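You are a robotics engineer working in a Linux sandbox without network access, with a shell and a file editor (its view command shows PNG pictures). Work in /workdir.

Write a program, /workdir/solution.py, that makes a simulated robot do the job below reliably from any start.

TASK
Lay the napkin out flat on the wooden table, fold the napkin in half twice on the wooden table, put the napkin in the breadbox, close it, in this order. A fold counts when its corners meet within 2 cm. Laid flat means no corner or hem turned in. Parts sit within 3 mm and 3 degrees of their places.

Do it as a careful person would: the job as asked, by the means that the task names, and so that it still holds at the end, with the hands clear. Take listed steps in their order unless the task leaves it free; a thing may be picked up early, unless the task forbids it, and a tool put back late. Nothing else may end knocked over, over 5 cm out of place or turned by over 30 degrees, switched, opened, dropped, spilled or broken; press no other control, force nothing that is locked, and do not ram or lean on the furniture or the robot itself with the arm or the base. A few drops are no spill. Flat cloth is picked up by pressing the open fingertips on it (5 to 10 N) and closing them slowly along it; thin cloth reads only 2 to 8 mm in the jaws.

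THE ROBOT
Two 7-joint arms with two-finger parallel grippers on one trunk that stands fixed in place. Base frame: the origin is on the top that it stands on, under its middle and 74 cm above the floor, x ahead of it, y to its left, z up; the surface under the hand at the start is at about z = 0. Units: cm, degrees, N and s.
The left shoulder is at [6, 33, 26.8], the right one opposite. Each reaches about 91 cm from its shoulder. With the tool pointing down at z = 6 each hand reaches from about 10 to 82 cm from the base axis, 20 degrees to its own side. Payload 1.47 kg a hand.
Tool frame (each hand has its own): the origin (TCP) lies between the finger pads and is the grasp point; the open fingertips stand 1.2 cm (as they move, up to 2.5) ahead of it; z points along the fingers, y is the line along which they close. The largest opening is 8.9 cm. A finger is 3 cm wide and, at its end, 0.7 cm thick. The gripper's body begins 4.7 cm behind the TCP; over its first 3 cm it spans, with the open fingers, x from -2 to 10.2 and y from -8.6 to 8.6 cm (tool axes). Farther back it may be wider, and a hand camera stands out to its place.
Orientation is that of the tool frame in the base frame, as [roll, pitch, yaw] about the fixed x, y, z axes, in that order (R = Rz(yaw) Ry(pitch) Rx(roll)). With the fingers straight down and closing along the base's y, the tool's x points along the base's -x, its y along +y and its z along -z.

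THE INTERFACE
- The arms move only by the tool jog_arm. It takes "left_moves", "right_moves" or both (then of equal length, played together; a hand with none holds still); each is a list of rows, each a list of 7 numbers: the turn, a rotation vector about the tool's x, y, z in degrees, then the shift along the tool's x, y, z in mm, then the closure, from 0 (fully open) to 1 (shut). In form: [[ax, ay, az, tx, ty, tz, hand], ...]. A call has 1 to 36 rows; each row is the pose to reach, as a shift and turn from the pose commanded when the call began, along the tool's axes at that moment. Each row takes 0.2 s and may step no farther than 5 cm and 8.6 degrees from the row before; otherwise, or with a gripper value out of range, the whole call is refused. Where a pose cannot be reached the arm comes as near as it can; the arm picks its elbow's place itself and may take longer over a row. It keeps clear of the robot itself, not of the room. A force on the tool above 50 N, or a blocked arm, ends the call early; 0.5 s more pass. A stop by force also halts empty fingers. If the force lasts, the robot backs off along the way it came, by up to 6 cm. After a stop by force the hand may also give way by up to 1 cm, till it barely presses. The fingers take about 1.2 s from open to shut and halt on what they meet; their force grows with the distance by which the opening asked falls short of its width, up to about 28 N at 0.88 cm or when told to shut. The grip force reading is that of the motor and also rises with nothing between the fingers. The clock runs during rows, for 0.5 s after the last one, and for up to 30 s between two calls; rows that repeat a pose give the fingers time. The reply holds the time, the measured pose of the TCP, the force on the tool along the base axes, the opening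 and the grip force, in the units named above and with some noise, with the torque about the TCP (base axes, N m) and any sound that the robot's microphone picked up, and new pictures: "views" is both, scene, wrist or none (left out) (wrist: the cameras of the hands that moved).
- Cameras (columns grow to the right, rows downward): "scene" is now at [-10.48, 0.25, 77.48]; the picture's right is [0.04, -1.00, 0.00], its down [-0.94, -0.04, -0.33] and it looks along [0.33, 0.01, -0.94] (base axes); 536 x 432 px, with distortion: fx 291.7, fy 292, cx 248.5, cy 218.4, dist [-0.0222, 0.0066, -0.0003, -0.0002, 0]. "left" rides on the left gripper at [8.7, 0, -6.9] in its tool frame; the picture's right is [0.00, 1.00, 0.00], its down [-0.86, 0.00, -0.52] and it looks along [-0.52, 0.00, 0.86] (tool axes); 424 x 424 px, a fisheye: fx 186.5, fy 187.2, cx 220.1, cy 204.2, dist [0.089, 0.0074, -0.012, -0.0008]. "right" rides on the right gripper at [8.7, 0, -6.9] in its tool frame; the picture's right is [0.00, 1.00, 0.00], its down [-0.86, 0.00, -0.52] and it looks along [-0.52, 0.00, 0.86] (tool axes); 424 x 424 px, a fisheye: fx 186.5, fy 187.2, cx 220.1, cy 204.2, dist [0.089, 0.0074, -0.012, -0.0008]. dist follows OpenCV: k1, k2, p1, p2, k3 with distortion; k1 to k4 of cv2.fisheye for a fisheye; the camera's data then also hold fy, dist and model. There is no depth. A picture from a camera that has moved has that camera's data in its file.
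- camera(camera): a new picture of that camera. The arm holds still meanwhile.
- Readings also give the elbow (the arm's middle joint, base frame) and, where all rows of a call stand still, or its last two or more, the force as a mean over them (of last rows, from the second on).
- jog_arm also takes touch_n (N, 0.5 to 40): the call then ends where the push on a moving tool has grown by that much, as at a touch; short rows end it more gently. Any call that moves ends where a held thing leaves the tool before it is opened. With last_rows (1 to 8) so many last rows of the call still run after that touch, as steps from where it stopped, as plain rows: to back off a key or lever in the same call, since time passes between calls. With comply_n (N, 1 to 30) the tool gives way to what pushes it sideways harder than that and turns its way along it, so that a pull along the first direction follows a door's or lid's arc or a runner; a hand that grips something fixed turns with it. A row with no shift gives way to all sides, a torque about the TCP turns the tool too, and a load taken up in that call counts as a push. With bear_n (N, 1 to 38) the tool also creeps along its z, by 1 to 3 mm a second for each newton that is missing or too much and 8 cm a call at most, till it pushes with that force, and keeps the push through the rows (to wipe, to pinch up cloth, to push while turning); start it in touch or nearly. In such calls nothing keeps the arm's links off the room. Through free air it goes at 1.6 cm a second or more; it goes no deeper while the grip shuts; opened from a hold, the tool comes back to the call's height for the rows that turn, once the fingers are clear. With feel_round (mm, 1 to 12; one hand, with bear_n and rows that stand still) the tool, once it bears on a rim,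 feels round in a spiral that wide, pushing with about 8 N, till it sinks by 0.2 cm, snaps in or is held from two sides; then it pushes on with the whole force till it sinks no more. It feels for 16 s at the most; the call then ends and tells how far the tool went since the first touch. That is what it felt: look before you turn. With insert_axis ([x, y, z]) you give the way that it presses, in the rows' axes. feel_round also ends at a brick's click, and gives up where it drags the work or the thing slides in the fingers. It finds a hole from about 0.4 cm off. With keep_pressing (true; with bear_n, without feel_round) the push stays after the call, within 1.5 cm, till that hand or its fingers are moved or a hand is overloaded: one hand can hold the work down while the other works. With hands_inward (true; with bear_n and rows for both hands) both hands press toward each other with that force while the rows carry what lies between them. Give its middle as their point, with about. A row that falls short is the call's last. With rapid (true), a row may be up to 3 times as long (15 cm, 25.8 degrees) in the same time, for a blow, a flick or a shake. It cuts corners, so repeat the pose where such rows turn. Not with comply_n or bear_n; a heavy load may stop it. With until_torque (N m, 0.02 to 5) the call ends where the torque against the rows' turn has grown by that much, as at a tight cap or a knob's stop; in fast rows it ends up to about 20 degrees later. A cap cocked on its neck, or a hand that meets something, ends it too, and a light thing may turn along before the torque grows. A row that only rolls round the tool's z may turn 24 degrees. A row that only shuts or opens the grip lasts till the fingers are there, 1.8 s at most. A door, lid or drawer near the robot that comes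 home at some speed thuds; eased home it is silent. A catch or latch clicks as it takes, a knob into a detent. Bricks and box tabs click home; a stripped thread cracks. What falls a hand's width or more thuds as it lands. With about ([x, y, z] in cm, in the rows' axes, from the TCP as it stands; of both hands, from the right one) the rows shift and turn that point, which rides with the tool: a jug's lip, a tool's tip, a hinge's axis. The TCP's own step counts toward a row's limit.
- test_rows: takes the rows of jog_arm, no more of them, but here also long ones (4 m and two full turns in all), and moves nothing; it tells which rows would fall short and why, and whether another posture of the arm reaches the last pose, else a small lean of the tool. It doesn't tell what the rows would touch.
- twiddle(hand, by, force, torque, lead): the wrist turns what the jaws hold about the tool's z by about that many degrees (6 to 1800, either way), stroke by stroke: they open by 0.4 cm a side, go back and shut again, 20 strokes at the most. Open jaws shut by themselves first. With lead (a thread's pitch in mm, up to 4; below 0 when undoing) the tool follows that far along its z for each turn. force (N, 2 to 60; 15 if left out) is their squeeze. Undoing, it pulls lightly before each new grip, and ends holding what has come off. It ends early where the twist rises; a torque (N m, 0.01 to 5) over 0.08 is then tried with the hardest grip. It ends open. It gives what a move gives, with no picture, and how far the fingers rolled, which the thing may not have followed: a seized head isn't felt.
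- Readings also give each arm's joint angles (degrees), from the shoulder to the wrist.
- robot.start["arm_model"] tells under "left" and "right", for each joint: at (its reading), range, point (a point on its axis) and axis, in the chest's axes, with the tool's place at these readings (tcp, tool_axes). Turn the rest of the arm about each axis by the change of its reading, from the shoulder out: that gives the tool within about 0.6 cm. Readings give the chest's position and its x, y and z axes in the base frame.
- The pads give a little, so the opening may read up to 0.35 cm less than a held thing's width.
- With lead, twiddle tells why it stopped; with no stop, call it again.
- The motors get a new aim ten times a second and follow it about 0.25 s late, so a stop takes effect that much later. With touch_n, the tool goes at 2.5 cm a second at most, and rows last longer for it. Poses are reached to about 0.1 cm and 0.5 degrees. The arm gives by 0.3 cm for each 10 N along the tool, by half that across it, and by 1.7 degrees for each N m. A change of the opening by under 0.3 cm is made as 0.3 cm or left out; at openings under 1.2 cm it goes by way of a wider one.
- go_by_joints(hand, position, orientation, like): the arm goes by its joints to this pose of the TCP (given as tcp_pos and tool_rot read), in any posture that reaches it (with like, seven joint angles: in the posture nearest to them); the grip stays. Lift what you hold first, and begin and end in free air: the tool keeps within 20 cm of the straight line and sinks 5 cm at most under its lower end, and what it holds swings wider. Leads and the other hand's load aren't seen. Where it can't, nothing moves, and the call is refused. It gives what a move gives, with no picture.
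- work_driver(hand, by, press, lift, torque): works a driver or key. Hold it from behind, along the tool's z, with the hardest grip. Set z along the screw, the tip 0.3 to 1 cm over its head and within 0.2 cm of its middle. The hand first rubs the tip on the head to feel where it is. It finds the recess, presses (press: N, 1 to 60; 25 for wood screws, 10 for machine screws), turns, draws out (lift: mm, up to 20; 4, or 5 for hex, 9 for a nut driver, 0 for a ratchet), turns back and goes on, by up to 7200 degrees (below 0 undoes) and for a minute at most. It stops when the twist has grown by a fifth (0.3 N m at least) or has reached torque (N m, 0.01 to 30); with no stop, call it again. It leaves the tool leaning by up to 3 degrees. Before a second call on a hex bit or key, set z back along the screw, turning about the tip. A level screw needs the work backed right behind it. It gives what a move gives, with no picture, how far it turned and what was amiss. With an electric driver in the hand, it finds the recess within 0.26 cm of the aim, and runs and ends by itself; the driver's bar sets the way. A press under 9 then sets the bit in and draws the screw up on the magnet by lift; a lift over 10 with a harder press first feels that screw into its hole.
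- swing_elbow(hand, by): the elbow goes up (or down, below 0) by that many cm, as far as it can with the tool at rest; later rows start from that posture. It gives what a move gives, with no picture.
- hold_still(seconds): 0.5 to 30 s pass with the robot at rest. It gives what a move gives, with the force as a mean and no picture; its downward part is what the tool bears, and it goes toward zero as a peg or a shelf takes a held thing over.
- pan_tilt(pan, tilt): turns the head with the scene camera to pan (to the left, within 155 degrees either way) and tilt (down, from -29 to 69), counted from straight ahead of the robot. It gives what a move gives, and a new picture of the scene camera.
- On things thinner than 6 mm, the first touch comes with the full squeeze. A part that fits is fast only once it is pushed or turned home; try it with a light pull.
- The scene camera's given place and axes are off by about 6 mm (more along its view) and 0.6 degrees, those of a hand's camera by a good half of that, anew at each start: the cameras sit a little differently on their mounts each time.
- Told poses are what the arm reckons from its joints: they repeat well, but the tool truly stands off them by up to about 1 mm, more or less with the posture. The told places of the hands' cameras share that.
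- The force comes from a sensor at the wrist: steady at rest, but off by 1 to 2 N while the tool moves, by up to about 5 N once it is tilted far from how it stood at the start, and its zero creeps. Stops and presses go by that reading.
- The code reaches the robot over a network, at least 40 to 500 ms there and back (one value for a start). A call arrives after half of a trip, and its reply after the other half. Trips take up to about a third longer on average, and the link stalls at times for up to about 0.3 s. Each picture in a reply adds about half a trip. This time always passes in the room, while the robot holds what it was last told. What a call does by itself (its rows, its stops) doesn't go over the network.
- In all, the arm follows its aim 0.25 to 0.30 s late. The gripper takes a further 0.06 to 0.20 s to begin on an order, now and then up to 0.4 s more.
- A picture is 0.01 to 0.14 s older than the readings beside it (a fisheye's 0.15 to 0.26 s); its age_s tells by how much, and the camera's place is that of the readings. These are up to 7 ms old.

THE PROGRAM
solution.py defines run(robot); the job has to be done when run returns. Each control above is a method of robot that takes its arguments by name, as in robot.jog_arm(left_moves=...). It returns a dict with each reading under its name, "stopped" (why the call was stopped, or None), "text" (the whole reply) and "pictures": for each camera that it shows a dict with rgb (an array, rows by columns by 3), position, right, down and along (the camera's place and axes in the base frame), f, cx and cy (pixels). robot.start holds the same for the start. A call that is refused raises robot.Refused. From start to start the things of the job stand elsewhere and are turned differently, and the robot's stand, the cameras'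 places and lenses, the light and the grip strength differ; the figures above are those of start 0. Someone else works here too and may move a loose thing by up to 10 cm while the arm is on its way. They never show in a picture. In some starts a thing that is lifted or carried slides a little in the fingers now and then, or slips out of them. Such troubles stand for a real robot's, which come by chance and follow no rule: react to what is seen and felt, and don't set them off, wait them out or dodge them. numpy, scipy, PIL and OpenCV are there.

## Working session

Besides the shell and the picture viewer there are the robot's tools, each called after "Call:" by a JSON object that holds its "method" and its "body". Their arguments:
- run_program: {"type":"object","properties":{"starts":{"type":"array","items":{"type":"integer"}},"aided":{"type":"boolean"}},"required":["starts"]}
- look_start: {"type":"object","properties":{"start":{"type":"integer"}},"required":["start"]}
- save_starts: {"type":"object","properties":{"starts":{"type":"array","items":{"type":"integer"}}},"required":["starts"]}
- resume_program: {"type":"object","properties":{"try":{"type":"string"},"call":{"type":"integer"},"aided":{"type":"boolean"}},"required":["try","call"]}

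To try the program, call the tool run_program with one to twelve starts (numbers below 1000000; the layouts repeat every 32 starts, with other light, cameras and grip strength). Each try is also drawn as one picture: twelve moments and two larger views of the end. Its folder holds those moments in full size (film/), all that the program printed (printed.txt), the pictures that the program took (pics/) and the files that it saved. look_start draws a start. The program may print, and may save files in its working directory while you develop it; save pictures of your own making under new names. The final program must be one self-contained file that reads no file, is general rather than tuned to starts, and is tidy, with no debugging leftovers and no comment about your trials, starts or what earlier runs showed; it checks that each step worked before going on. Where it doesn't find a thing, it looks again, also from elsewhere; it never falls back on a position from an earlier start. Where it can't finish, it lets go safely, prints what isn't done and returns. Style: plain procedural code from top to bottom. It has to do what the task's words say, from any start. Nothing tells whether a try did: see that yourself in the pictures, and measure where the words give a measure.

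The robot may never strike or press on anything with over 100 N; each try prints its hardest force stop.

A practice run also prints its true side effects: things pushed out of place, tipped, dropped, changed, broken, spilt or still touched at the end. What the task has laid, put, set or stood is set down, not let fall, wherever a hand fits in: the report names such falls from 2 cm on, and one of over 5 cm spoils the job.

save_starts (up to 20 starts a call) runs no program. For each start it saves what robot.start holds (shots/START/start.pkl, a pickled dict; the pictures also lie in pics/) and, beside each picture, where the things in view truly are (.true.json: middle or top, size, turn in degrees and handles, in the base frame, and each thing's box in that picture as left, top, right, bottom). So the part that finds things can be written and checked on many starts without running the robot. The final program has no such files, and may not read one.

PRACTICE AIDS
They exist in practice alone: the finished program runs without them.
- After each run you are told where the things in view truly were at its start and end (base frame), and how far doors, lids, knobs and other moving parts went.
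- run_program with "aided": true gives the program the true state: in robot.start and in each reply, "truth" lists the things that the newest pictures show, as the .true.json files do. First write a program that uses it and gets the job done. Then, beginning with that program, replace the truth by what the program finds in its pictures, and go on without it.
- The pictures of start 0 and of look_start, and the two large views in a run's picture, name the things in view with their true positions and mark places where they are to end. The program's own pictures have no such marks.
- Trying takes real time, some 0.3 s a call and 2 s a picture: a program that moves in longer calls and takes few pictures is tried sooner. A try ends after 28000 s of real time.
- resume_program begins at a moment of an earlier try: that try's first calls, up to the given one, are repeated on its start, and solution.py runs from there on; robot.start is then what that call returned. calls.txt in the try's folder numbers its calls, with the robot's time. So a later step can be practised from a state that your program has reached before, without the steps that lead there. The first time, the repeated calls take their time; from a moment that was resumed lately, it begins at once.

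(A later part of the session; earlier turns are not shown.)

View /tmp/a.png

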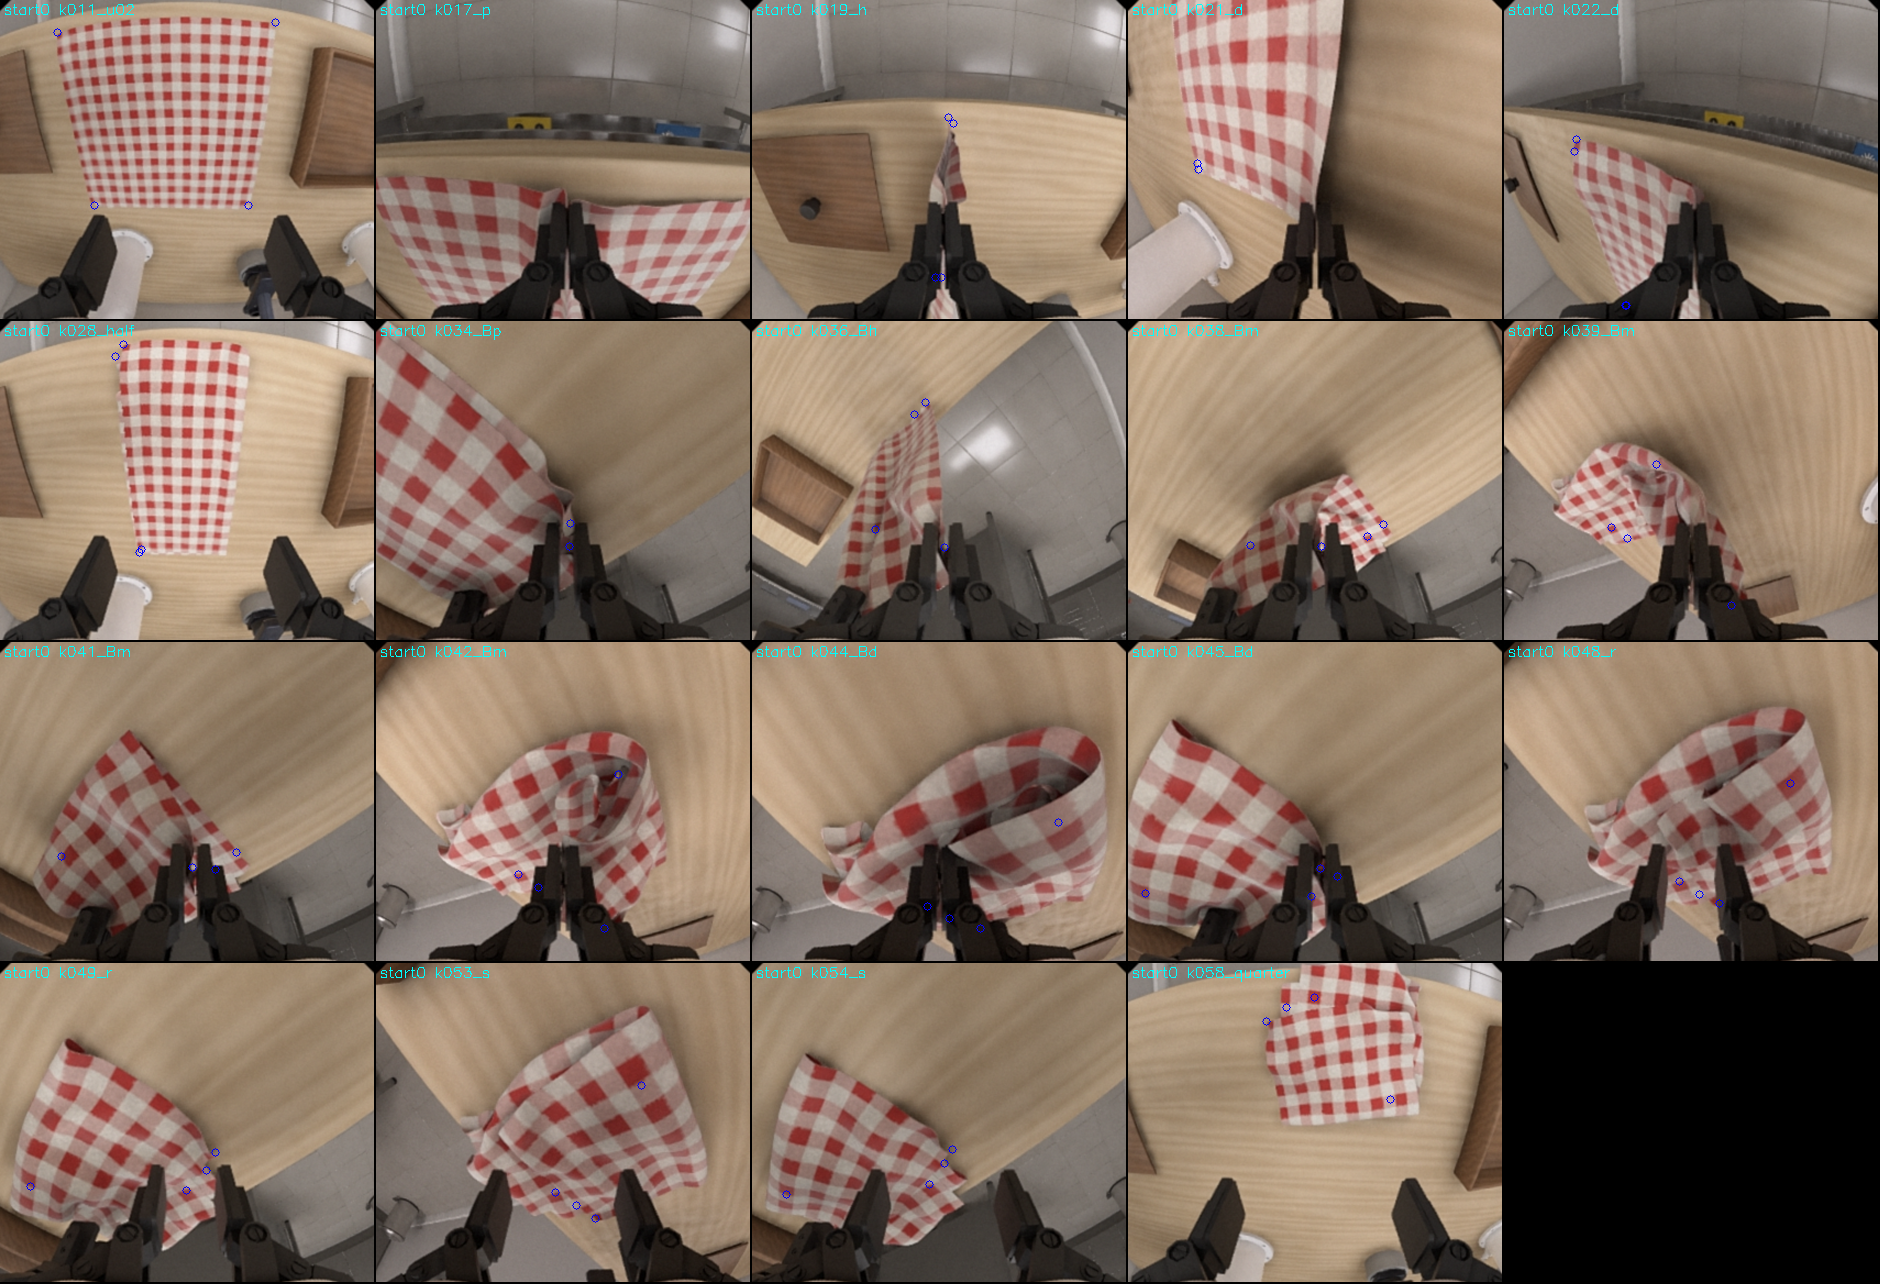

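```bash
cd /workdir/dev; ls -la; cat build.sh; cat base.py
```

```text
total 208
drwxr-xr-x 2 agent agent  4096 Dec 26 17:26 .
drwxr-xr-x 7 agent agent  4096 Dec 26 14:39 ..
-rw-r--r-- 1 agent agent  7394 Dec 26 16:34 base.py
-rw-r--r-- 1 agent agent  6546 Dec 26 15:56 base_v1.py
-rw-r--r-- 1 agent agent   145 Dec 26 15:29 build.sh
-rw-r--r-- 1 agent agent  1124 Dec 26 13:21 e1.py
-rw-r--r-- 1 agent agent  2536 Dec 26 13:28 e2.py
-rw-r--r-- 1 agent agent  4614 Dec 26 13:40 e3.py
-rw-r--r-- 1 agent agent  1546 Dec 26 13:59 e4.py
-rw-r--r-- 1 agent agent  2904 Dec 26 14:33 e5.py
-rw-r--r-- 1 agent agent  2446 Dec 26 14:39 e6.py
-rw-r--r-- 1 agent agent  4870 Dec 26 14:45 e7.py
-rw-r--r-- 1 agent agent  6298 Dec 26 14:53 e8.py
-rw-r--r-- 1 agent agent  1991 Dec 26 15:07 e9.py
-rw-r--r-- 1 agent agent   953 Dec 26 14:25 hems.py
-rw-r--r-- 1 agent agent 27053 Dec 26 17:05 main.py
-rw-r--r-- 1 agent agent 24563 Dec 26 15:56 main_v1.py
-rw-r--r-- 1 agent agent  3403 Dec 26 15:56 mock.py
-rw-r--r-- 1 agent agent   712 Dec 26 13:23 mont.py
-rw-r--r-- 1 agent agent   335 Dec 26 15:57 r1.py
-rw-r--r-- 1 agent agent  2489 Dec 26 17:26 r2.py
-rw-r--r-- 1 agent agent  3511 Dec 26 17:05 r3.py
-rw-r--r-- 1 agent agent  1922 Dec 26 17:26 r4.py
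-rw-r--r-- 1 agent agent   755 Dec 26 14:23 raw.py
-rw-r--r-- 1 agent agent   869 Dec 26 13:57 stages.py
-rw-r--r-- 1 agent agent  1273 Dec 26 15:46 stg.py
-rw-r--r-- 1 agent agent  2262 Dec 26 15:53 t_sq.py
-rw-r--r-- 1 agent agent  1642 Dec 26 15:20 tools.py
-rw-r--r-- 1 agent agent  7287 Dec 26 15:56 vbox.py
-rw-r--r-- 1 agent agent  7551 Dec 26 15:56 vbox_v1.py
-rw-r--r-- 1 agent agent  7461 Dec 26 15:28 vis.py
-rw-r--r-- 1 agent agent  5107 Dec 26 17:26 x.py
cd /workdir/dev; cat base.py vis.py vbox.py main.py "$@" > ../solution.py; python -c "import ast;ast.parse(open('/workdir/solution.py').read())"
import time
import numpy as np
import cv2
from scipy.spatial.transform import Rotation as Rot

S = {}
np.set_printoptions(suppress=True, linewidth=200)


def log(*a):
    with open("log.txt", "a") as f:
        print(*a, file=f)

HANDS = ("left", "right")
BASE = {"left": np.array([6.0, 33.0]), "right": np.array([6.0, -33.0])}


def unit(deg):
    return np.array([np.cos(np.radians(deg)), np.sin(np.radians(deg))])


def angle(v):
    return float(np.degrees(np.arctan2(v[1], v[0])))


def wrap(a, period=360.0):
    return (a + period / 2) % period - period / 2


def rotation(pose):
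    """pose = [x, y, z, cam, tx, ty]: cam is the bearing of the hand's camera from the fingers, (tx, ty) the lean of the hand's top in degrees."""
    lean = Rot.from_rotvec([-pose[5], pose[4], 0.0], degrees=True)
    return (lean * Rot.from_euler("z", pose[3], degrees=True)).as_matrix() @ np.diag([1.0, -1.0, -1.0])


def P(xy, z, cam, lean=(0.0, 0.0)):
    return np.array([xy[0], xy[1], z, cam, lean[0], lean[1]], float)


def twist(h, xy, cam):
    return wrap(cam - angle(np.asarray(xy[:2]) - BASE[h]))


def note(r):
    S["n"] = S.get("n", -1) + 1
    if "time_s" in r:
        S["last"] = r
    for h in HANDS:
        if h + "_tcp_pos" in r:
            p = np.array(r[h + "_tcp_pos"], float)
            R = Rot.from_euler("xyz", r[h + "_tool_rot"], degrees=True).as_matrix()
            up = -R[:, 2]
            lean = up[:2] / (np.linalg.norm(up[:2]) + 1e-9) * np.degrees(np.arccos(np.clip(up[2], -1, 1)))
            cam = angle(Rot.from_rotvec([lean[1], -lean[0], 0.0], degrees=True).apply(R[:, 0]))
            tw = twist(h, p, cam)
            roll = r[h + "_joint angles"][6] * (1 if h == "left" else -1)
            S[h] = P(p, p[2], angle(p[:2] - BASE[h]) + roll + wrap(tw - roll), lean)
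    if "truth" in r:
        tr = r["truth"]
        for t in (tr["things"] if isinstance(tr, dict) else tr):
            S.setdefault("truth", {})[t["name"]] = t
    return r


def begin(robot):
    S["robot"] = robot
    note(robot.start)
    S["grip"] = {h: float(np.clip(1 - robot.start[h + "_grip_width"] / 8.9, 0, 1)) if robot.start[h + "_grip_force"] < 10 else 1.0 for h in HANDS}


def rows_for(h, poses, grips):
    p0, R0 = S[h][:3], rotation(S[h])
    return [[*map(float, Rot.from_matrix(R0.T @ rotation(q)).as_rotvec(degrees=True)), *map(float, R0.T @ (q[:3] - p0) * 10), float(g)] for q, g in zip(poses, grips)]


def play(paths, grips=None, views="none", **kw):
    n = len(next(iter(paths.values())))
    grips = grips or {}
    for i in range(0, n, 36):
        args = {}
        for h, poses in paths.items():
            g = np.broadcast_to(grips.get(h, S["grip"][h]), n)[i:i + 36]
            args[h + "_moves"] = rows_for(h, poses[i:i + 36], g)
            S["grip"][h] = float(g[-1])
        r = note(S["robot"].jog_arm(**args, views=views if i + 36 >= n else "none", **kw))
        if r["stopped"]:
            if "touch_n" not in kw:
                log("   STOPPED:", r["stopped"], *((h, S[h].round(0), r[h + "_elbow"], r[h + "_joint angles"]) for h in paths))
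            break
    for h in paths:
        e = np.linalg.norm(S[h][:3] - paths[h][-1][:3])
        if e > 0.6 and not r["stopped"] and "bear_n" not in kw:
            log("   SHORT", h, e, paths[h][-1].round(1), S[h].round(1), [l for l in r["text"].split("\n") if not l.startswith(("left_", "right_", "chest", "head", "time"))])
    return r


def between(h, a, b, t, curved):
    q = a + (b - a) * t
    if curved:
        u, v = a[:2] - BASE[h], b[:2] - BASE[h]
        q[:2] = BASE[h] + unit(angle(u) * (1 - t) + angle(v) * t) * (np.linalg.norm(u) * (1 - t) + np.linalg.norm(v) * t)
    return q


def route(goals, step=4.0, turn=7.5, curved=False):
    goals = {h: (g if isinstance(g, list) else [g]) for h, g in goals.items()}
    cur = {h: S[h] for h in goals}
    paths = {h: [] for h in goals}
    for k in range(max(len(g) for g in goals.values())):
        nxt = {h: g[min(k, len(g) - 1)].copy() for h, g in goals.items()}
        n = 1
        for h, q in nxt.items():
            q[3] = angle(q[:2] - BASE[h]) + twist(h, q, q[3])
            d = 10 * np.diff([between(h, cur[h], q, t, curved) for t in np.linspace(0, 1, 11)], axis=0)
            n = max(n, int(np.ceil(max(np.linalg.norm(d[:, :3], axis=1).max() / step, np.linalg.norm(d[0, 3:]) / turn))))
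        for h in goals:
            paths[h] += [between(h, cur[h], nxt[h], t, curved) for t in np.arange(1, n + 1) / n]
        cur = nxt
    return paths


def move(goals, step=4.0, turn=7.5, curved=False, **kw):
    return play(route(goals, step, turn, curved), **kw)


def shifted(h, dx=0.0, dy=0.0, dz=0.0):
    return S[h] + [dx, dy, dz, 0, 0, 0]


def closure(width):
    return float(np.clip(1 - width / 8.9, 0, 1))


def show(tag, *hands):
    r = S["last"]
    log(f"[{tag}] call={S['n']} t={r.get('time_s')} real={time.time() - S.setdefault('t0', time.time()):.0f}")
    for h in hands:
        log("    ", h, S[h].round(1), *(f"{k}={r.get(h + '_' + k)}" for k in ("force", "grip_width", "joint angles")))


def nap():
    t = S.get("truth", {}).get("napkin")
    if t:
        k = np.array(t["own_corners"])
        d = np.linalg.norm(k[:, None] - k, axis=2)[np.triu_indices(4, 1)]
        log("     napkin", t["own_corners"], t["lies_open"], t["top_z"], "apart", np.sort(d).round(1))
    return t


def lid_truth():
    for name in ("breadbox", "breadbox lid"):
        t = S.get("truth", {}).get(name)
        if t:
            log("     true", name, t.get("centre"), t.get("yaw"), t.get("tilt"), t.get("foot_top_z"))


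def snap(cam, tag="pic"):
    pic = note(S["robot"].camera(camera=cam))["pictures"][cam]
    keep(pic, tag)
    return pic


def keep(pic, tag):
    import pickle
    pickle.dump({"pic": pic, "truth": S.get("truth"), "hands": {h: S[h] for h in HANDS}, "S": {k: S[k] for k in ("mount", "box", "lid", "edge") if k in S}}, open(f"k{S['n']:03d}_{tag}.pkl", "wb"))


def air(h, xy, z, cam):
    """A pose that leans toward the arm's base as far as its reach needs."""
    out = np.asarray(xy[:2], float) - BASE[h]
    r = np.linalg.norm(out)
    for t in range(0, 85):
        c, s = unit(t)
        if np.hypot(r - 24.7 * s - 7.6 * c, z + 24.7 * c - 7.6 * s - 26.8) < 61:
            break
    return P(xy, z, cam, -out / r * t)


def posture(h, pose):
    """Joint angles near the pose with the elbow straight up."""
    out = pose[:2] - BASE[h]
    r = np.linalg.norm(out)
    t = -pose[4:] @ out / r
    c, s = unit(t)
    wr, wz = r - 24.7 * s - 7.6 * c, pose[2] + 24.7 * c - 7.6 * s - 26.8
    d = np.clip(np.hypot(wr, wz), 14, 64.5)
    j4 = 202.9 - np.degrees(np.arccos((29.8**2 + 35.1**2 - d * d) / (2 * 29.8 * 35.1)))
    j2 = np.degrees(np.arctan2(wr, wz) - np.arccos((29.8**2 + d * d - 35.1**2) / (2 * 29.8 * d))) - 10.2
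    side = -1 if h == "left" else 1
    return [float(a) for a in (side * angle(out), j2, 0, j4, 0, 180 - j4 - j2 + t, -side * twist(h, pose, pose[3]))]


def swing(h, pose):
    try:
        r = note(S["robot"].go_by_joints(hand=h, position=[float(a) for a in pose[:3]], orientation=[float(a) for a in Rot.from_matrix(rotation(pose)).as_euler("xyz", degrees=True)], like=posture(h, pose)))
        if r["stopped"]:
            log("   swing stopped", r["stopped"])
    except S["robot"].Refused as e:
        log("   swing refused", h, pose.round(1), e)
        move({h: pose})
```

```bash
cd /workdir/dev; cat main.py
```

```text
CLOTH = 33.6
BITE = 4.4


class Trouble(Exception):
    pass


def at(q, z):
    return np.r_[q[:2], z, q[3:]]


def off(q, xy, dz=0.0):
    return q + np.r_[xy, dz, 0, 0, 0]


def width(h):
    return S["last"][h + "_grip_width"]


def picture(h, tag):
    pic = corrected(note(S["robot"].camera(camera=h))["pictures"][h], S["mount"][h])
    keep(pic, tag)
    return pic


def go(h, pose, grip=None):
    """Through free air to the pose; by the joints if the elbow has wandered or the turn is long."""
    joints = S["last"][h + "_joint angles"]
    if abs(joints[2]) > 40 or abs(joints[4]) > 50 or abs(twist(h, pose, pose[3]) - twist(h, S[h], S[h][3])) > 150:
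        swing(h, pose)
    grips = None if grip is None else {h: grip}
    if move({h: [pose, pose]}, 4.5, 8.3, curved=True, grips=grips)["stopped"] or np.linalg.norm(S[h][:3] - pose[:3]) > 1.5:
        swing(h, pose)
        move({h: pose}, grips=grips)


def rise(z=14):
    """Lifts the low hands; the right one first comes out from under the left arm."""
    if S["right"][1] > 26:
        move({"right": at(off(S["right"], [3, 22 - S["right"][1]]), max(S["right"][2], 8))})
    low = {h: at(S[h], z) for h in HANDS if S[h][2] < z - 3}
    if low:
        move(low)


def park_right():
    pose = P([32, S["box"][1] - 4], 20, -45)
    if np.abs(S["right"] - pose).max() > 1.5:
        go("right", pose, 0)


def zone():
    """The free stretch of table between the box and the lid."""
    half = lambda q: SIDE / 2 * np.abs(unit(q[2])).sum()
    return S["box"][1] + half(S["box"]), S["lid"][1] - half(S["lid"])


def update_things(view):
    for name, top in (("box", RIM), ("lid", PLATE)):
        if np.linalg.norm(view["eye"][:2] - S[name][:2]) < 48:
            score, place = find_square(view, top, S[name])
            if score > 0.27:
                if np.linalg.norm(place[:2] - S[name][:2]) > 2:
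                    log("   MOVED", name, S[name].round(1), place.round(1), round(score, 2))
                S[name] = place


def look(tag, xy=None, z=27, cam=0):
    rise()
    park_right()
    go("left", P([37, zone()[0] + 20] if xy is None else xy, z, cam), 0)
    view = top_view(picture("left", tag), 0.4)
    show(tag); nap()
    return view


def survey_table():
    S["mount"] = {}
    move({"left": shifted("left", dz=0.2), "right": P([36, -16], 28, 150)}, grips={"left": 0, "right": 0})
    swing("right", P([34, -26], 24, -20))
    swing("left", P([40, 2], 30, 0))
    for h in HANDS:
        pic = snap(h, "mount")
        error, quality = mount_error(pic)
        log("mount", h, error.round(2), round(quality, 2))
        S["mount"][h] = error if quality > 0.25 else np.zeros(3)
    for y in (2, 50, 25, 65, -15):
        go("left", P([40, y], 30, 0))
        view = top_view(picture("left", "zone"), 0)
        for near in ([40, y - 16], [40, y + 6]):
            place = find_square(view, 3, find_square(view, 3, near)[1])[1]
            name = "lid" if find_knob(view, place, 7)[0] > 0.3 else "box"
            score, place = find_square(view, PLATE if name == "lid" else RIM, place)
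            log("  square", name, round(score, 2), place.round(1))
            if score > 0.35 and name not in S:
                S[name] = place
        if "edge" not in S and far_edge(view, y - 20, y + 20):
            S["edge"] = far_edge(view, y - 20, y + 20) - 0.8
        if cloth_mask(view).any():
            S["seen"] = outline(cloth_mask(view)).mean(0)
        if all(k in S for k in ("box", "lid", "edge")):
            log("  table", S["box"], S["lid"], S["edge"]); lid_truth()
            return True
    return False


def over(xy):
    """Where the left hand best looks down on a place from."""
    out = np.asarray(xy) - BASE["left"]
    if xy[1] > 42 and xy[0] < 28:
        return BASE["left"] + unit(min(angle(out), 85) - 5) * max(31, np.linalg.norm(out)), 22, min(angle(out), 85) + 65
    return np.array([np.clip(xy[0], 36, 45), max(xy[1], -20)]), 27, 0


def find_napkin(tag):
    """The rim of the napkin, from a view that shows as much of it as can be had."""
    best = None
    for place in (S.pop("seen", None), None, np.array([12.0, 58.0]), np.array([34.0, -10.0]), np.array([40.0, 55.0])):
        for _ in range(2):
            view = look(tag, *(() if place is None else over(place)))
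            update_things(view)
            mask = cloth_mask(view)
            if mask.sum() * RES**2 < 25:
                break
            rim = survey(view, mask)
            if best is None or rim["seen"].mean() > best["seen"].mean():
                best = rim
            if rim["seen"].mean() > 0.93:
                return rim
            place = (rim["rim"].min(0) + rim["rim"].max(0)) / 2
        if best is not None:
            return best
    raise Trouble("the napkin is not in sight")


def surface(xy):
    """Height of what lies under a fingertip here, or None where a finger can't press."""
    for name, inner, top in (("box", SIDE / 2 - 3, 0.6), ("lid", SIDE / 2 + 1, PLATE)):
        d = np.abs(np.array([unit(S[name][2]), unit(S[name][2] + 90)]) @ (xy - S[name][:2])).max()
        if d < inner:
            return None if name == "lid" and d < 5 else top
        if name == "box" and d < SIDE / 2 + 2:
            return None
    return None if xy[0] > S["edge"] + 0.3 else 0.0


def can_pinch(h, xy, out):
    heights = [surface(xy), surface(xy + 4.6 * unit(out))]
    clear = np.linalg.norm(xy) > 14 and (np.linalg.norm(xy - BASE["right"]) > 20 if h == "left" else xy[1] < 28)
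    return None not in heights and heights[0] == heights[1] and 22 < np.linalg.norm(xy - BASE[h]) < 78 and clear


def hold(h, xy, z, cam):
    """Like air, and the right hand leans clear of the left arm where it passes under it."""
    pose = air(h, xy, z, cam)
    if h == "right" and xy[0] < 36:
        pose[5] = min(pose[5], -np.clip(xy[1] - 26, 0, 10))
    return pose


def reach_down(spots, opening):
    """Brings each hand just over its spot, given with its camera's bearing; it leans only so that both fingertips stay level."""
    poses, close = {}, len(spots) == 2 and np.linalg.norm(spots["left"][0] - spots["right"][0]) < 16
    for h, (xy, cam) in spots.items():
        out = xy - BASE[h]
        lean = air(h, xy, 3, cam)[4:] + out / np.linalg.norm(out) * 2 * max(0, 26 - np.linalg.norm(out))
        share = lean @ unit(cam) / (np.linalg.norm(lean) + 1e-9)
        poses[h] = P(xy, (surface(xy) or 0) + 3.2, cam, unit(cam) * (np.linalg.norm(lean) * share / max(share**2, 0.4) + 6 * close))
    rise(11)
    for h in HANDS:
        if h in poses:
            go(h, at(poses[h], 11), closure(opening))
    move({h: at(q, 7.5) for h, q in poses.items()})
    move(poses, 1.0, touch_n=10)
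    if any(np.linalg.norm(S[h][:3] - q[:3]) > 1.2 for h, q in poses.items()):
        show("short", *poses)
        raise Trouble("a hand could not get down to the napkin")


def pinch(bites, opening=4.6, force=7):
    """bites: for each hand, where its inner finger presses, the bearing to its outer finger, and its camera's bearing."""
    reach_down({h: (xy + unit(out) * opening / 2, cam) for h, (xy, out, cam) in bites.items()}, opening)
    widths = [opening] * 4 + list(np.linspace(opening, 0, 7)[1:]) + [0]
    play({h: [off(S[h], -unit(bites[h][1]) * (opening - w) * 0.45) + [0, 0, 0, 0.3 * (i % 2), 0, 0] for i, w in enumerate(widths)] for h in bites},
         grips={h: [closure(w) for w in widths] for h in bites}, bear_n=force)
    show("pinch", *bites)
    if any(width(h) < 0.1 for h in bites):
        raise Trouble("a pinch came up empty")


def carry(goals, step=4.0, **kw):
    r = move(goals, step, **kw)
    if (r["stopped"] and "touch_n" not in kw) or any(width(h) < 0.1 for h in goals):
        show("lost", *goals)
        raise Trouble("the napkin was lost or a hand was stopped")


def let_go(hands, opening=3.0):
    play({h: [S[h]] for h in hands}, grips={h: closure(opening) for h in hands})


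def stroke(outs):
    """Pins the cloth with one finger and strokes it flat with the other."""
    widths = [0.4] * 5 + list(np.linspace(0.4, 6.4, 8)[1:]) + [6.4]
    play({h: [off(S[h], unit(outs[h]) * (w - 0.4) * 0.5) for w in widths] for h in outs}, grips={h: [closure(w) for w in widths] for h in outs}, bear_n=3)
    move({h: shifted(h, dz=5) for h in outs}, step=2.5)
    if S.get("peek"):
        picture("right", "s"); picture("left", "s"); nap()


def smooth(outs):
    """Lets go of the corners and strokes them flat."""
    let_go(outs)
    q = {h: S[h].copy() for h in outs}
    for h in outs:
        q[h][4:] -= unit(outs[h]) * (q[h][4:] @ unit(outs[h]) + S.get("tip", 4))
    move({h: shifted(h, dz=3) for h in outs}, step=2.5)
    if S.get("peek"):
        picture("right", "r"); picture("left", "r"); nap()
    move({h: [off(q[h], -unit(outs[h]) * 2.5, 2.5), off(q[h], -unit(outs[h]) * 2.5, 0.2)] for h in outs}, step=1.5, grips={h: closure(0.4) for h in outs})
    stroke(outs)


def recover():
    """Sets down whatever is still held and opens the hands."""
    held = [h for h in HANDS if S["grip"][h] > 0.97 and width(h) > 0.1]
    if any(S[h][2] > 7 for h in held):
        if len(held) == 2:
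            let_go(["right"])
            held = ["left"]
        h, middle = held[0], np.array([38, zone()[0] + 14])
        other = "left" if h == "right" else "right"
        let_go([other])
        move({other: shifted(other, dy=6 if h == "right" else -6, dz=max(0, 14 - S[other][2]))})
        go(other, P([40, zone()[0] + 50] if h == "right" else [32, S["box"][1] - 4], 24, 0))
        move({h: [air(h, middle, max(S[h][2], 36), S[h][3]), air(h, middle + [4, 10], 5, S[h][3])]}, curved=True)
    let_go(HANDS)


def cam_for(h, xy, out, ends=()):
    """Of the two camera bearings that close along out, the one that twists the wrist least, here and at the ends of the carry."""
    def cost(cam):
        first = twist(h, xy, cam)
        return max([abs(first)] + [abs(first + turn - angle(p - BASE[h]) + angle(xy - BASE[h])) for p, turn in ends])
    return min((out + 90, out - 90), key=cost)


def drape(xy, out):
    """Hangs the napkin from one point and trails it across the table, so that its lowest corner lies free."""
    h, (y0, y1) = "left", zone()
    pinch({h: (xy, out, cam_for(h, xy, out))})
    end, way = np.array([S["edge"] - 5, min(y1 - 5, y0 + 41)]), unit(52)
    start = end - 49 * way
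    bearing, roll = angle(S[h][:2] - BASE[h]), twist(h, S[h], S[h][3])
    first, last = (-38, -38) if roll < 55 else (70, 142)
    up = BASE[h] + unit(bearing) * np.clip(np.linalg.norm(S[h][:2] - BASE[h]), 34, 45)
    carry({h: [at(S[h], 14), air(h, up, 50, bearing + roll), air(h, start + 4 * way, 52, first)]}, 4.5, curved=True)
    carry({h: [air(h, start + s * way, z, first + (last - first) * s / 49) for s, z in ((1, 48), (22, 30), (42, 11), (49, 4))]}, 3.5)
    let_go([h])
    S["used"] = [xy, end]


def abreast(mid, z, line, gap, cams):
    """Both hands on a line of this bearing from the right one to the left one."""
    return {h: hold(h, mid + side * unit(line) * gap / 2, z, cams[h]) + np.r_[0, 0, 0, 0, unit(cams[h]) * 8 * (gap < 16)] for h, side in (("left", 1), ("right", -1))}


def together(*stages):
    return {h: [s[h] for s in stages] for h in HANDS}


def span():
    """The middle between the hands, the bearing from the right one to the left one, and their distance."""
    d = S["left"][:2] - S["right"][:2]
    return S["right"][:2] + d / 2, angle(d), np.linalg.norm(d)


def spread(points, outs, side):
    """Takes the two ends of a hem, hangs the napkin from them and lays it out between the box and the lid. side: 1 if the cloth lies left of the line from right to left hand."""
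    y0 = zone()[0]
    line = angle(points["left"] - points["right"])
    x = min(S["edge"] - 3.6, 52.5)
    turns = {h: -line + {"left": 45, "right": 135}[h] - (outs[h] - line) % 180 for h in HANDS}
    ends = {"left": np.array([x, y0 + 36]), "right": np.array([x - 30, y0 + 36])}
    cams = {h: cam_for(h, points[h], outs[h], [(ends[h], turns[h]), (ends[h] - [0, 33], turns[h] / 2 - line / 2)]) for h in HANDS}
    pinch({h: (points[h], outs[h], cams[h]) for h in HANDS})
    cam_at = lambda t, u: {h: cams[h] - line * t + (turns[h] + line) * u for h in HANDS}
    mid, _, gap = span()
    gap, hang = gap - 0.3, np.array([x - 15, y0 + 2])
    first = np.clip(mid + 10 * unit(line + 90 * side), [32, y0 + 6], [44, y0 + 24])
    carry(together(abreast(mid, 7, line, gap, cams), abreast(first, 22, line, gap, cam_at(0, 0.3)),
                   abreast((first + hang) / 2, 36, line / 2, gap, cam_at(0.5, 0.5)), abreast(hang, 39, 0, gap, cam_at(1, 0.7))), 3.5)
    if gap < 29.4:
        carry(abreast(hang, 39, 0, 30.2, cam_at(1, 0.7)), 0.5, touch_n=2.5)
        gap = span()[2] - 0.2
        show("taut", *HANDS)
    stages = ((0.5, 37, 0.7), (7, 31.5, 0.8), (19, 19.5, 1), (31, 8, 1), (35.5, 6, 1), (34.2, 3.2, 1), (35.8, 3.1, 1))
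    carry(together(*[abreast(np.array([x - gap / 2, y0 + y]), z, 0, gap, cam_at(1, u)) for y, z, u in stages]), 3)
    show("down", *HANDS)
    smooth({"right": 135, "left": 45})


def corner_near(rim, guess, out, span=7.0):
    """Where the two edges that leave a corner meet, or None if they aren't seen."""
    normals, levels = [], []
    for side in (1, -1):
        t, n = unit(out + 180 + 45 * side), unit(out - 45 * side)
        s, d = (rim - guess) @ t, (rim - guess) @ n
        near = (s > 2.5) & (s < span) & (np.abs(d) < np.minimum(s - 0.5, 3.5))
        if near.sum() < 10:
            return None
        normals.append(n)
        levels.append(guess @ n + np.median(d[near]))
    return np.linalg.solve(normals, levels)


def rectangle(rim):
    """The corners of a roughly oblong rim by their bearings, its yaw, its four sides, and how far each corner's tip falls short."""
    if len(rim) < 100:
        raise Trouble("the napkin is not in sight")
    box = cv2.boxPoints(cv2.minAreaRect(rim.astype(np.float32))).astype(float)
    yaw = wrap(angle(box[1] - box[0]), 90)
    corners, short = {}, {}
    for out in (45, 135, -135, -45):
        c = box[np.argmax(box @ unit(out + yaw))]
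        for _ in range(2):
            better = corner_near(rim, c, out + yaw, 9)
            c = c if better is None else better
        corners[out], short[out] = c, c @ unit(out + yaw) - (rim @ unit(out + yaw)).max()
    c = np.array(list(corners.values()))
    sides = np.linalg.norm(c - np.roll(c, -1, 0), axis=1)
    area = cv2.contourArea(rim.astype(np.float32))
    dent = max(cv2.pointPolygonTest(c.astype(np.float32), tuple(map(float, p)), True) for p in rim[::3])
    log("   rect", {k: v.round(1).tolist() for k, v in corners.items()}, "yaw", round(yaw), "sides", sides.round(1), "short", np.round(list(short.values()), 1), "area", round(area), "dent", round(dent, 1))
    return {"corners": corners, "yaw": yaw, "sides": sides, "short": short, "area": area, "dent": dent}


def lies_open(r):
    return r["sides"].min() > CLOTH - 0.9 and r["area"] > 0.975 * CLOTH**2


def lies_well(r):
    """Whether the hands can get at it for the first fold."""
    c = r["corners"]
    return abs(r["yaw"]) < 12 and 3 < c[-45][1] - zone()[0] < 14 and max(c[45][0], c[-45][0]) < S["edge"] + 0.5 and c[-135][0] > 14


def best_hem(sv):
    """The best whole hem on the rim that the two hands can take: their points, bearings and the cloth's side."""
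    o, n = sv["rim"], len(sv["rim"])
    ends = [t["i"] for t in tips(sv, 35)]
    best = (0, None)
    for i in ends:
        for j in ends:
            run = np.arange(i, i + (j - i) % n) % n
            length, chord = 0.2 * len(run), np.linalg.norm(o[j] - o[i])
            if not 26 < length < 38 or chord < max(0.85 * length, 25.5) or chord > 35:
                continue
            share = sv["hem"][run[10:-10]].mean()
            score = share - 0.04 * abs(chord - 32.3) + min(sv["bend"][i], 80) / 400 + min(sv["bend"][j], 80) / 400
            grips = []
            for k, way in ((i, 1), (j, -1)):
                along = angle(o[(k + 35 * way) % n] - o[(k + 5 * way) % n])
                opening = np.clip(180 - sv["bend"][k], 50, 90)
                out = along + 180 + way * opening / 2
                grips.append((o[k] - unit(out) * 2.6, out))
            log("   hem?", o[i].round(1), o[j].round(1), round(chord, 1), round(share, 2), round(score, 2))
            for (right, left), side in ((grips, 1), (grips[::-1], -1)):
                line = angle(left[0] - right[0])
                cost = 0.001 * abs(line)
                if share > 0.6 and -30 < line < 150 and can_pinch("right", *right) and can_pinch("left", *left) and score - cost > best[0]:
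                    best = (score - cost, ({"right": right[0], "left": left[0]}, {"right": right[1], "left": left[1]}, side))
    return best[1]


def best_tip(sv):
    """The point to hang the napkin from: a corner if one shows, else whatever stands out farthest."""
    o = sv["rim"]
    centre = o.mean(0)
    options = [(t["at"], t["out"], min(t["bend"], 100) / 10 + 0.5 * np.minimum(t["runs"], 12).sum()) for t in tips(sv, 40)]
    options += [(o[i], sv["heading"][i] - 90, -10) for i in range(0, len(o), 10)]
    options += [(p + unit(out) * 2.4, out, -30) for p in (centre + o[::20]) / 2 for out in (0, 90)]
    options = [(p - unit(out) * 2.4, out, score + 0.5 * np.linalg.norm(p - centre) - 2 * max(0, 27 - np.linalg.norm(p - BASE["left"])) - 12 * sum(np.linalg.norm(p - q) < 6 for q in S["used"])) for p, out, score in options]
    options = [t for t in options if can_pinch("left", t[0], t[1])]
    if not options:
        raise Trouble("no part of the napkin can be reached")
    return max(options, key=lambda t: t[2])[:2]


def press_out(r, curled):
    """Strokes curled corners of the open napkin flat."""
    picks = {"right": -135, "left": -45 if -45 in curled else 45}
    outs = {h: out + r["yaw"] for h, out in picks.items() if out in curled}
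    spots = {h: r["corners"][picks[h]] - unit(outs[h]) * (r["short"][picks[h]] + 4) for h in outs}
    reach_down({h: (spots[h], cam_for(h, spots[h], outs[h])) for h in outs}, 0.4)
    stroke(outs)


def lay_flat():
    """Works the napkin open until it lies flat, and gives its rectangle."""
    last, before = None, 0
    while S["rounds"] > 0:
        S["rounds"] -= 1
        try:
            if np.diff(zone())[0] < 43.5:
                push_lid_aside()
            sv = find_napkin("u%02d" % (ROUNDS - S["rounds"]))
            r = rectangle(sv["rim"])
            curled = [out for out, short in r["short"].items() if short > 1.15]
            if lies_open(r) and lies_well(r) and not curled and r["dent"] < 1.2:
                return r
            hem = best_hem(sv)
            if lies_open(r) and lies_well(r) and curled and 135 not in curled and last != "press":
                log("-> press", curled)
                last = "press"
                press_out(r, curled)
            elif hem and (last != "spread" or r["area"] > min(before + 60, 1000)):
                log("-> spread", hem)
                last, before = "spread", r["area"]
                spread(*hem)
            else:
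                xy, out = best_tip(sv)
                log("-> drape", xy.round(1), round(out))
                last, S["used"] = "drape", [xy]
                drape(xy, out)
        except Trouble as e:
            log("   TROUBLE:", e)
            recover()
    raise Trouble("the napkin would not lie flat")


def find_again(tag, targets, outs):
    """The corners near these places, as the hands' cameras see them now."""
    found = {}
    for h in HANDS:
        view = top_view(picture(h, tag + "m"), 0.3)
        rim = outline(cloth_mask(view))
        if len(rim):
            rim = rim[sample(cv2.erode(view["ok"].astype(np.uint8), disc(0.4)), rim) > 0.5]
        found[h] = corner_near(rim, targets[h], outs[h], 6.5)
        for _ in range(2):
            found[h] = None if found[h] is None else corner_near(rim, found[h], outs[h], 6.5)
        log("   target", h, targets[h].round(1), None if found[h] is None else found[h].round(1))
    moved = [found[h] - targets[h] for h in HANDS if found[h] is not None]
    nap()
    return {h: targets[h] + (np.mean(moved, 0) if moved else 0) if found[h] is None else found[h] for h in HANDS}


def turn_over(tag, targets, outs, insets, cams):
    """Carries the held corners in an arc onto their partners, which the hands' cameras find again on the way."""
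    start, gap = {h: S[h] for h in HANDS}, span()[2]

    def ends():
        p = {h: targets[h] + insets[h] for h in HANDS}
        return abreast((p["left"] + p["right"]) / 2, 3.3, angle(p["left"] - p["right"]), gap, cams)

    end = ends()
    carry({h: [at(start[h] + (end[h] - start[h]) * t, z) for t, z in ((0.35, 13), (0.6, 12), (0.74, 10.5), (0.74, 10.5))] for h in HANDS}, 2.5)
    targets = find_again(tag, targets, outs)
    end = ends()
    way = unit(span()[1] + 90)
    way *= np.sign(way @ (end["left"] - S["left"])[:2])
    carry({h: [off(end[h], -0.6 * way, 3), off(end[h], -1.4 * way, 0.1), end[h], end[h]] for h in HANDS}, 2.5)
    show("down", *HANDS)
    picture("right", tag + "d"); picture("left", tag + "d"); nap()


def fold_once(r):
    c, yaw = r["corners"], r["yaw"]
    pinch({"right": (c[-135] - unit(-135 + yaw) * BITE, -135 + yaw, -45 + yaw), "left": (c[-45] - unit(-45 + yaw) * BITE, -45 + yaw, 45 + yaw)}, BITE + 1.2)
    picture("right", "Ap"); picture("left", "Ap"); nap()
    pull = unit(yaw - 90) * np.clip(c[135][1] - max(26, zone()[0] + 26), 0, 13)
    carry({h: [off(S[h], 0.15 * pull, 5), off(S[h], 1.15 * pull, 7)] for h in HANDS}, 2.5)
    outs = {"right": 135 + yaw, "left": 45 + yaw}
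    turn_over("A", {"right": c[135] + pull, "left": c[45] + pull}, outs, {h: -unit(outs[h]) * (BITE - 0.3) for h in HANDS}, {"right": 45 + yaw, "left": -45 + yaw})
    smooth(outs)
    return rectangle(outline(cloth_mask(look("half", [37, c[135][1] + pull[1] - 8], 22))))


def take_far_end(r, bite, margin, opening):
    c, yaw = r["corners"], r["yaw"]
    pinch({"right": (c[-45] - unit(yaw) * bite + unit(yaw + 90) * margin, yaw, yaw - 90), "left": (c[45] - unit(yaw) * bite - unit(yaw + 90) * margin, yaw, yaw + 90)}, opening)


def fold_again(r):
    c, yaw = r["corners"], r["yaw"]
    take_far_end(r, 4.0, 1.7, 6.0)
    picture("right", "Bp"); picture("left", "Bp"); nap()
    pull = max(0.0, 28.5 - c[135][0]) * unit(yaw)
    carry({h: [hold(h, S[h][:2] + t * pull, z, S[h][3]) for t, z in ((0.15, 7), (1.05, 8))] for h in HANDS}, 2.5)
    insets = {h: unit(yaw) * 3.6 + unit(yaw + 90) * side * 1.7 for h, side in (("left", -1), ("right", 1))}
    turn_over("B", {"right": c[-135] + pull, "left": c[135] + pull}, {"right": -135 + yaw, "left": 135 + yaw}, insets, {"right": yaw - 90, "left": yaw + 90})
    smooth({h: yaw + 180 for h in HANDS})
    return rectangle(outline(cloth_mask(look("quarter", [37, c[135][1] - 8], 18))))


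def stow(r):
    take_far_end(r, 3.2, 2.2, 5.2)
    picture("right", "Cp"); nap()
    (mid, line, gap), box, yaw = span(), S["box"][:2], S["box"][2]
    cams, turned = {h: S[h][3] for h in HANDS}, {"right": yaw - 90, "left": yaw + 90}
    carry(together(abreast(mid - [1, 0], 8, line, gap, cams), abreast(mid - [7, 0], 18, line, gap, cams), abreast(mid - [8, 3], 24, line, gap, cams),
                   abreast(box - 8.5 * unit(yaw), 24, 90 + yaw, gap, turned)), 2.2)
    picture("right", "Ch"); nap()
    carry(together(*[abreast(box + s * unit(yaw), z, 90 + yaw, gap, turned) for s, z in ((-8.5, 19), (-7, 15.8), (2, 7), (5.6, 4.2))]), 2.0)
    show("down", *HANDS)
    picture("right", "Cd"); nap()
    let_go(HANDS, 2.5)
    move({h: shifted(h, dz=11) for h in HANDS}, 2.5)
    go("right", P([36, box[1] - 28], 24, -45), 0)
    go("left", P(box - [4, 0], 19, 0), 0)
    pic = picture("left", "stowed"); nap()
    return rectangle(outline(cloth_mask(top_view(pic, 1.0))))


def measure(name, z):
    """The top of the box or lid as fit_square gives it, seen from straight above."""
    for _ in range(3):
        spot = S[name][:2] - [4, 0]
        go("left", P(spot, z + 14, 0), 0)
        pic = picture("left", name)
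        score, place = find_square(top_view(pic, 0), z, S[name])
        fit = fit_square(pic, place[:2], place[2], z) if score > 0.25 else None
        log("   measure", name, round(score, 2), place.round(1), None if fit is None else fit.round(2)); lid_truth()
        if score > 0.25:
            S[name] = place if fit is None else fit[:3]
        if fit is not None and np.linalg.norm(fit[:2] - [4, 0] - spot) < 2.5:
            return fit
    raise Trouble(f"the {name} can't be made out")


def take_lid():
    """Grips the lid's knob, and gives the height of the lid's underside."""
    fit = measure("lid", S.get("lid z", PLATE))
    pose = P(fit[:2] - KNOB * np.radians(fit[4:]) / 2, fit[3] + KNOB - 0.2, fit[2])
    move({"left": at(pose, pose[2] + 4.5)}, grips={"left": closure(6.5)})
    if move({"left": pose}, 1.0, touch_n=5)["stopped"]:
        raise Trouble("the hand met something over the lid")
    play({"left": [S["left"]] * 2}, grips={"left": 1})
    show("knob", "left")
    if not 2.6 < width("left") < 3.7:
        raise Trouble("the knob was missed")
    return fit[3] - PLATE


def push_lid_aside():
    rise()
    park_right()
    take_lid()
    shift = np.array([0, 47 - np.diff(zone())[0]])
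    move({"left": [off(S["left"], [0, 0], 0.5), off(S["left"], shift, 0.5), off(S["left"], shift)]}, 2)
    let_go(["left"], 6.5)
    S["lid"][:2] += shift
    rise()
    measure("lid", PLATE)


def close_box():
    box = measure("box", RIM)
    take_lid()
    h, low = "left", S["left"][2]
    above = P(box[:2], low + RIM + 0.8, box[2])
    beside = off(at(above, low + 0.8), [0, SIDE + 2.5])
    carry({h: [at(S[h], low + 0.8), beside, at(beside, above[2]), above, above]}, 3)
    for _ in range(3):
        fit = fit_square(picture(h, "held"), S[h][:2], S[h][3], S[h][2] - low + PLATE)
        log("   held", None if fit is None else fit.round(2), S[h].round(2)); lid_truth()
        if fit is None:
            break
        miss = box[:3] - fit[:3]
        if np.linalg.norm(miss[:2]) < 0.06 and abs(miss[2]) < 0.4:
            break
        goal = S[h] + [miss[0], miss[1], 0, miss[2], 0, 0]
        carry({h: [goal, goal]})
    move({h: at(S[h], low + RIM - 1.2)}, 0.3, touch_n=3)
    show("touch", h); picture(h, "touch"); lid_truth()
    q = S[h]
    play({h: [q + [0.2 * unit(a)[0], 0.2 * unit(a)[1], 0, 0.6 * unit(2 * a)[1], 0, 0] for a in range(0, 720, 45)] + [q]}, bear_n=4)
    show("wiggled", h); picture(h, "touch"); lid_truth()
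    let_go([h], 6.5)
    move({h: shifted(h, dz=6)})
    S["lid"] = box[:3].copy()
    lid = measure("lid", RIM + 0.6)
    log("   seat", (lid - box).round(2))


ROUNDS = 10


def run(robot):
    begin(robot)
    S["rounds"], S["used"] = ROUNDS, []
    if not survey_table():
        print("not found")
        return
    try:
        stow(fold_again(fold_once(lay_flat())))
        close_box()
    except Trouble as e:
        log("   TROUBLE:", e)
        recover()
        look("last")
```

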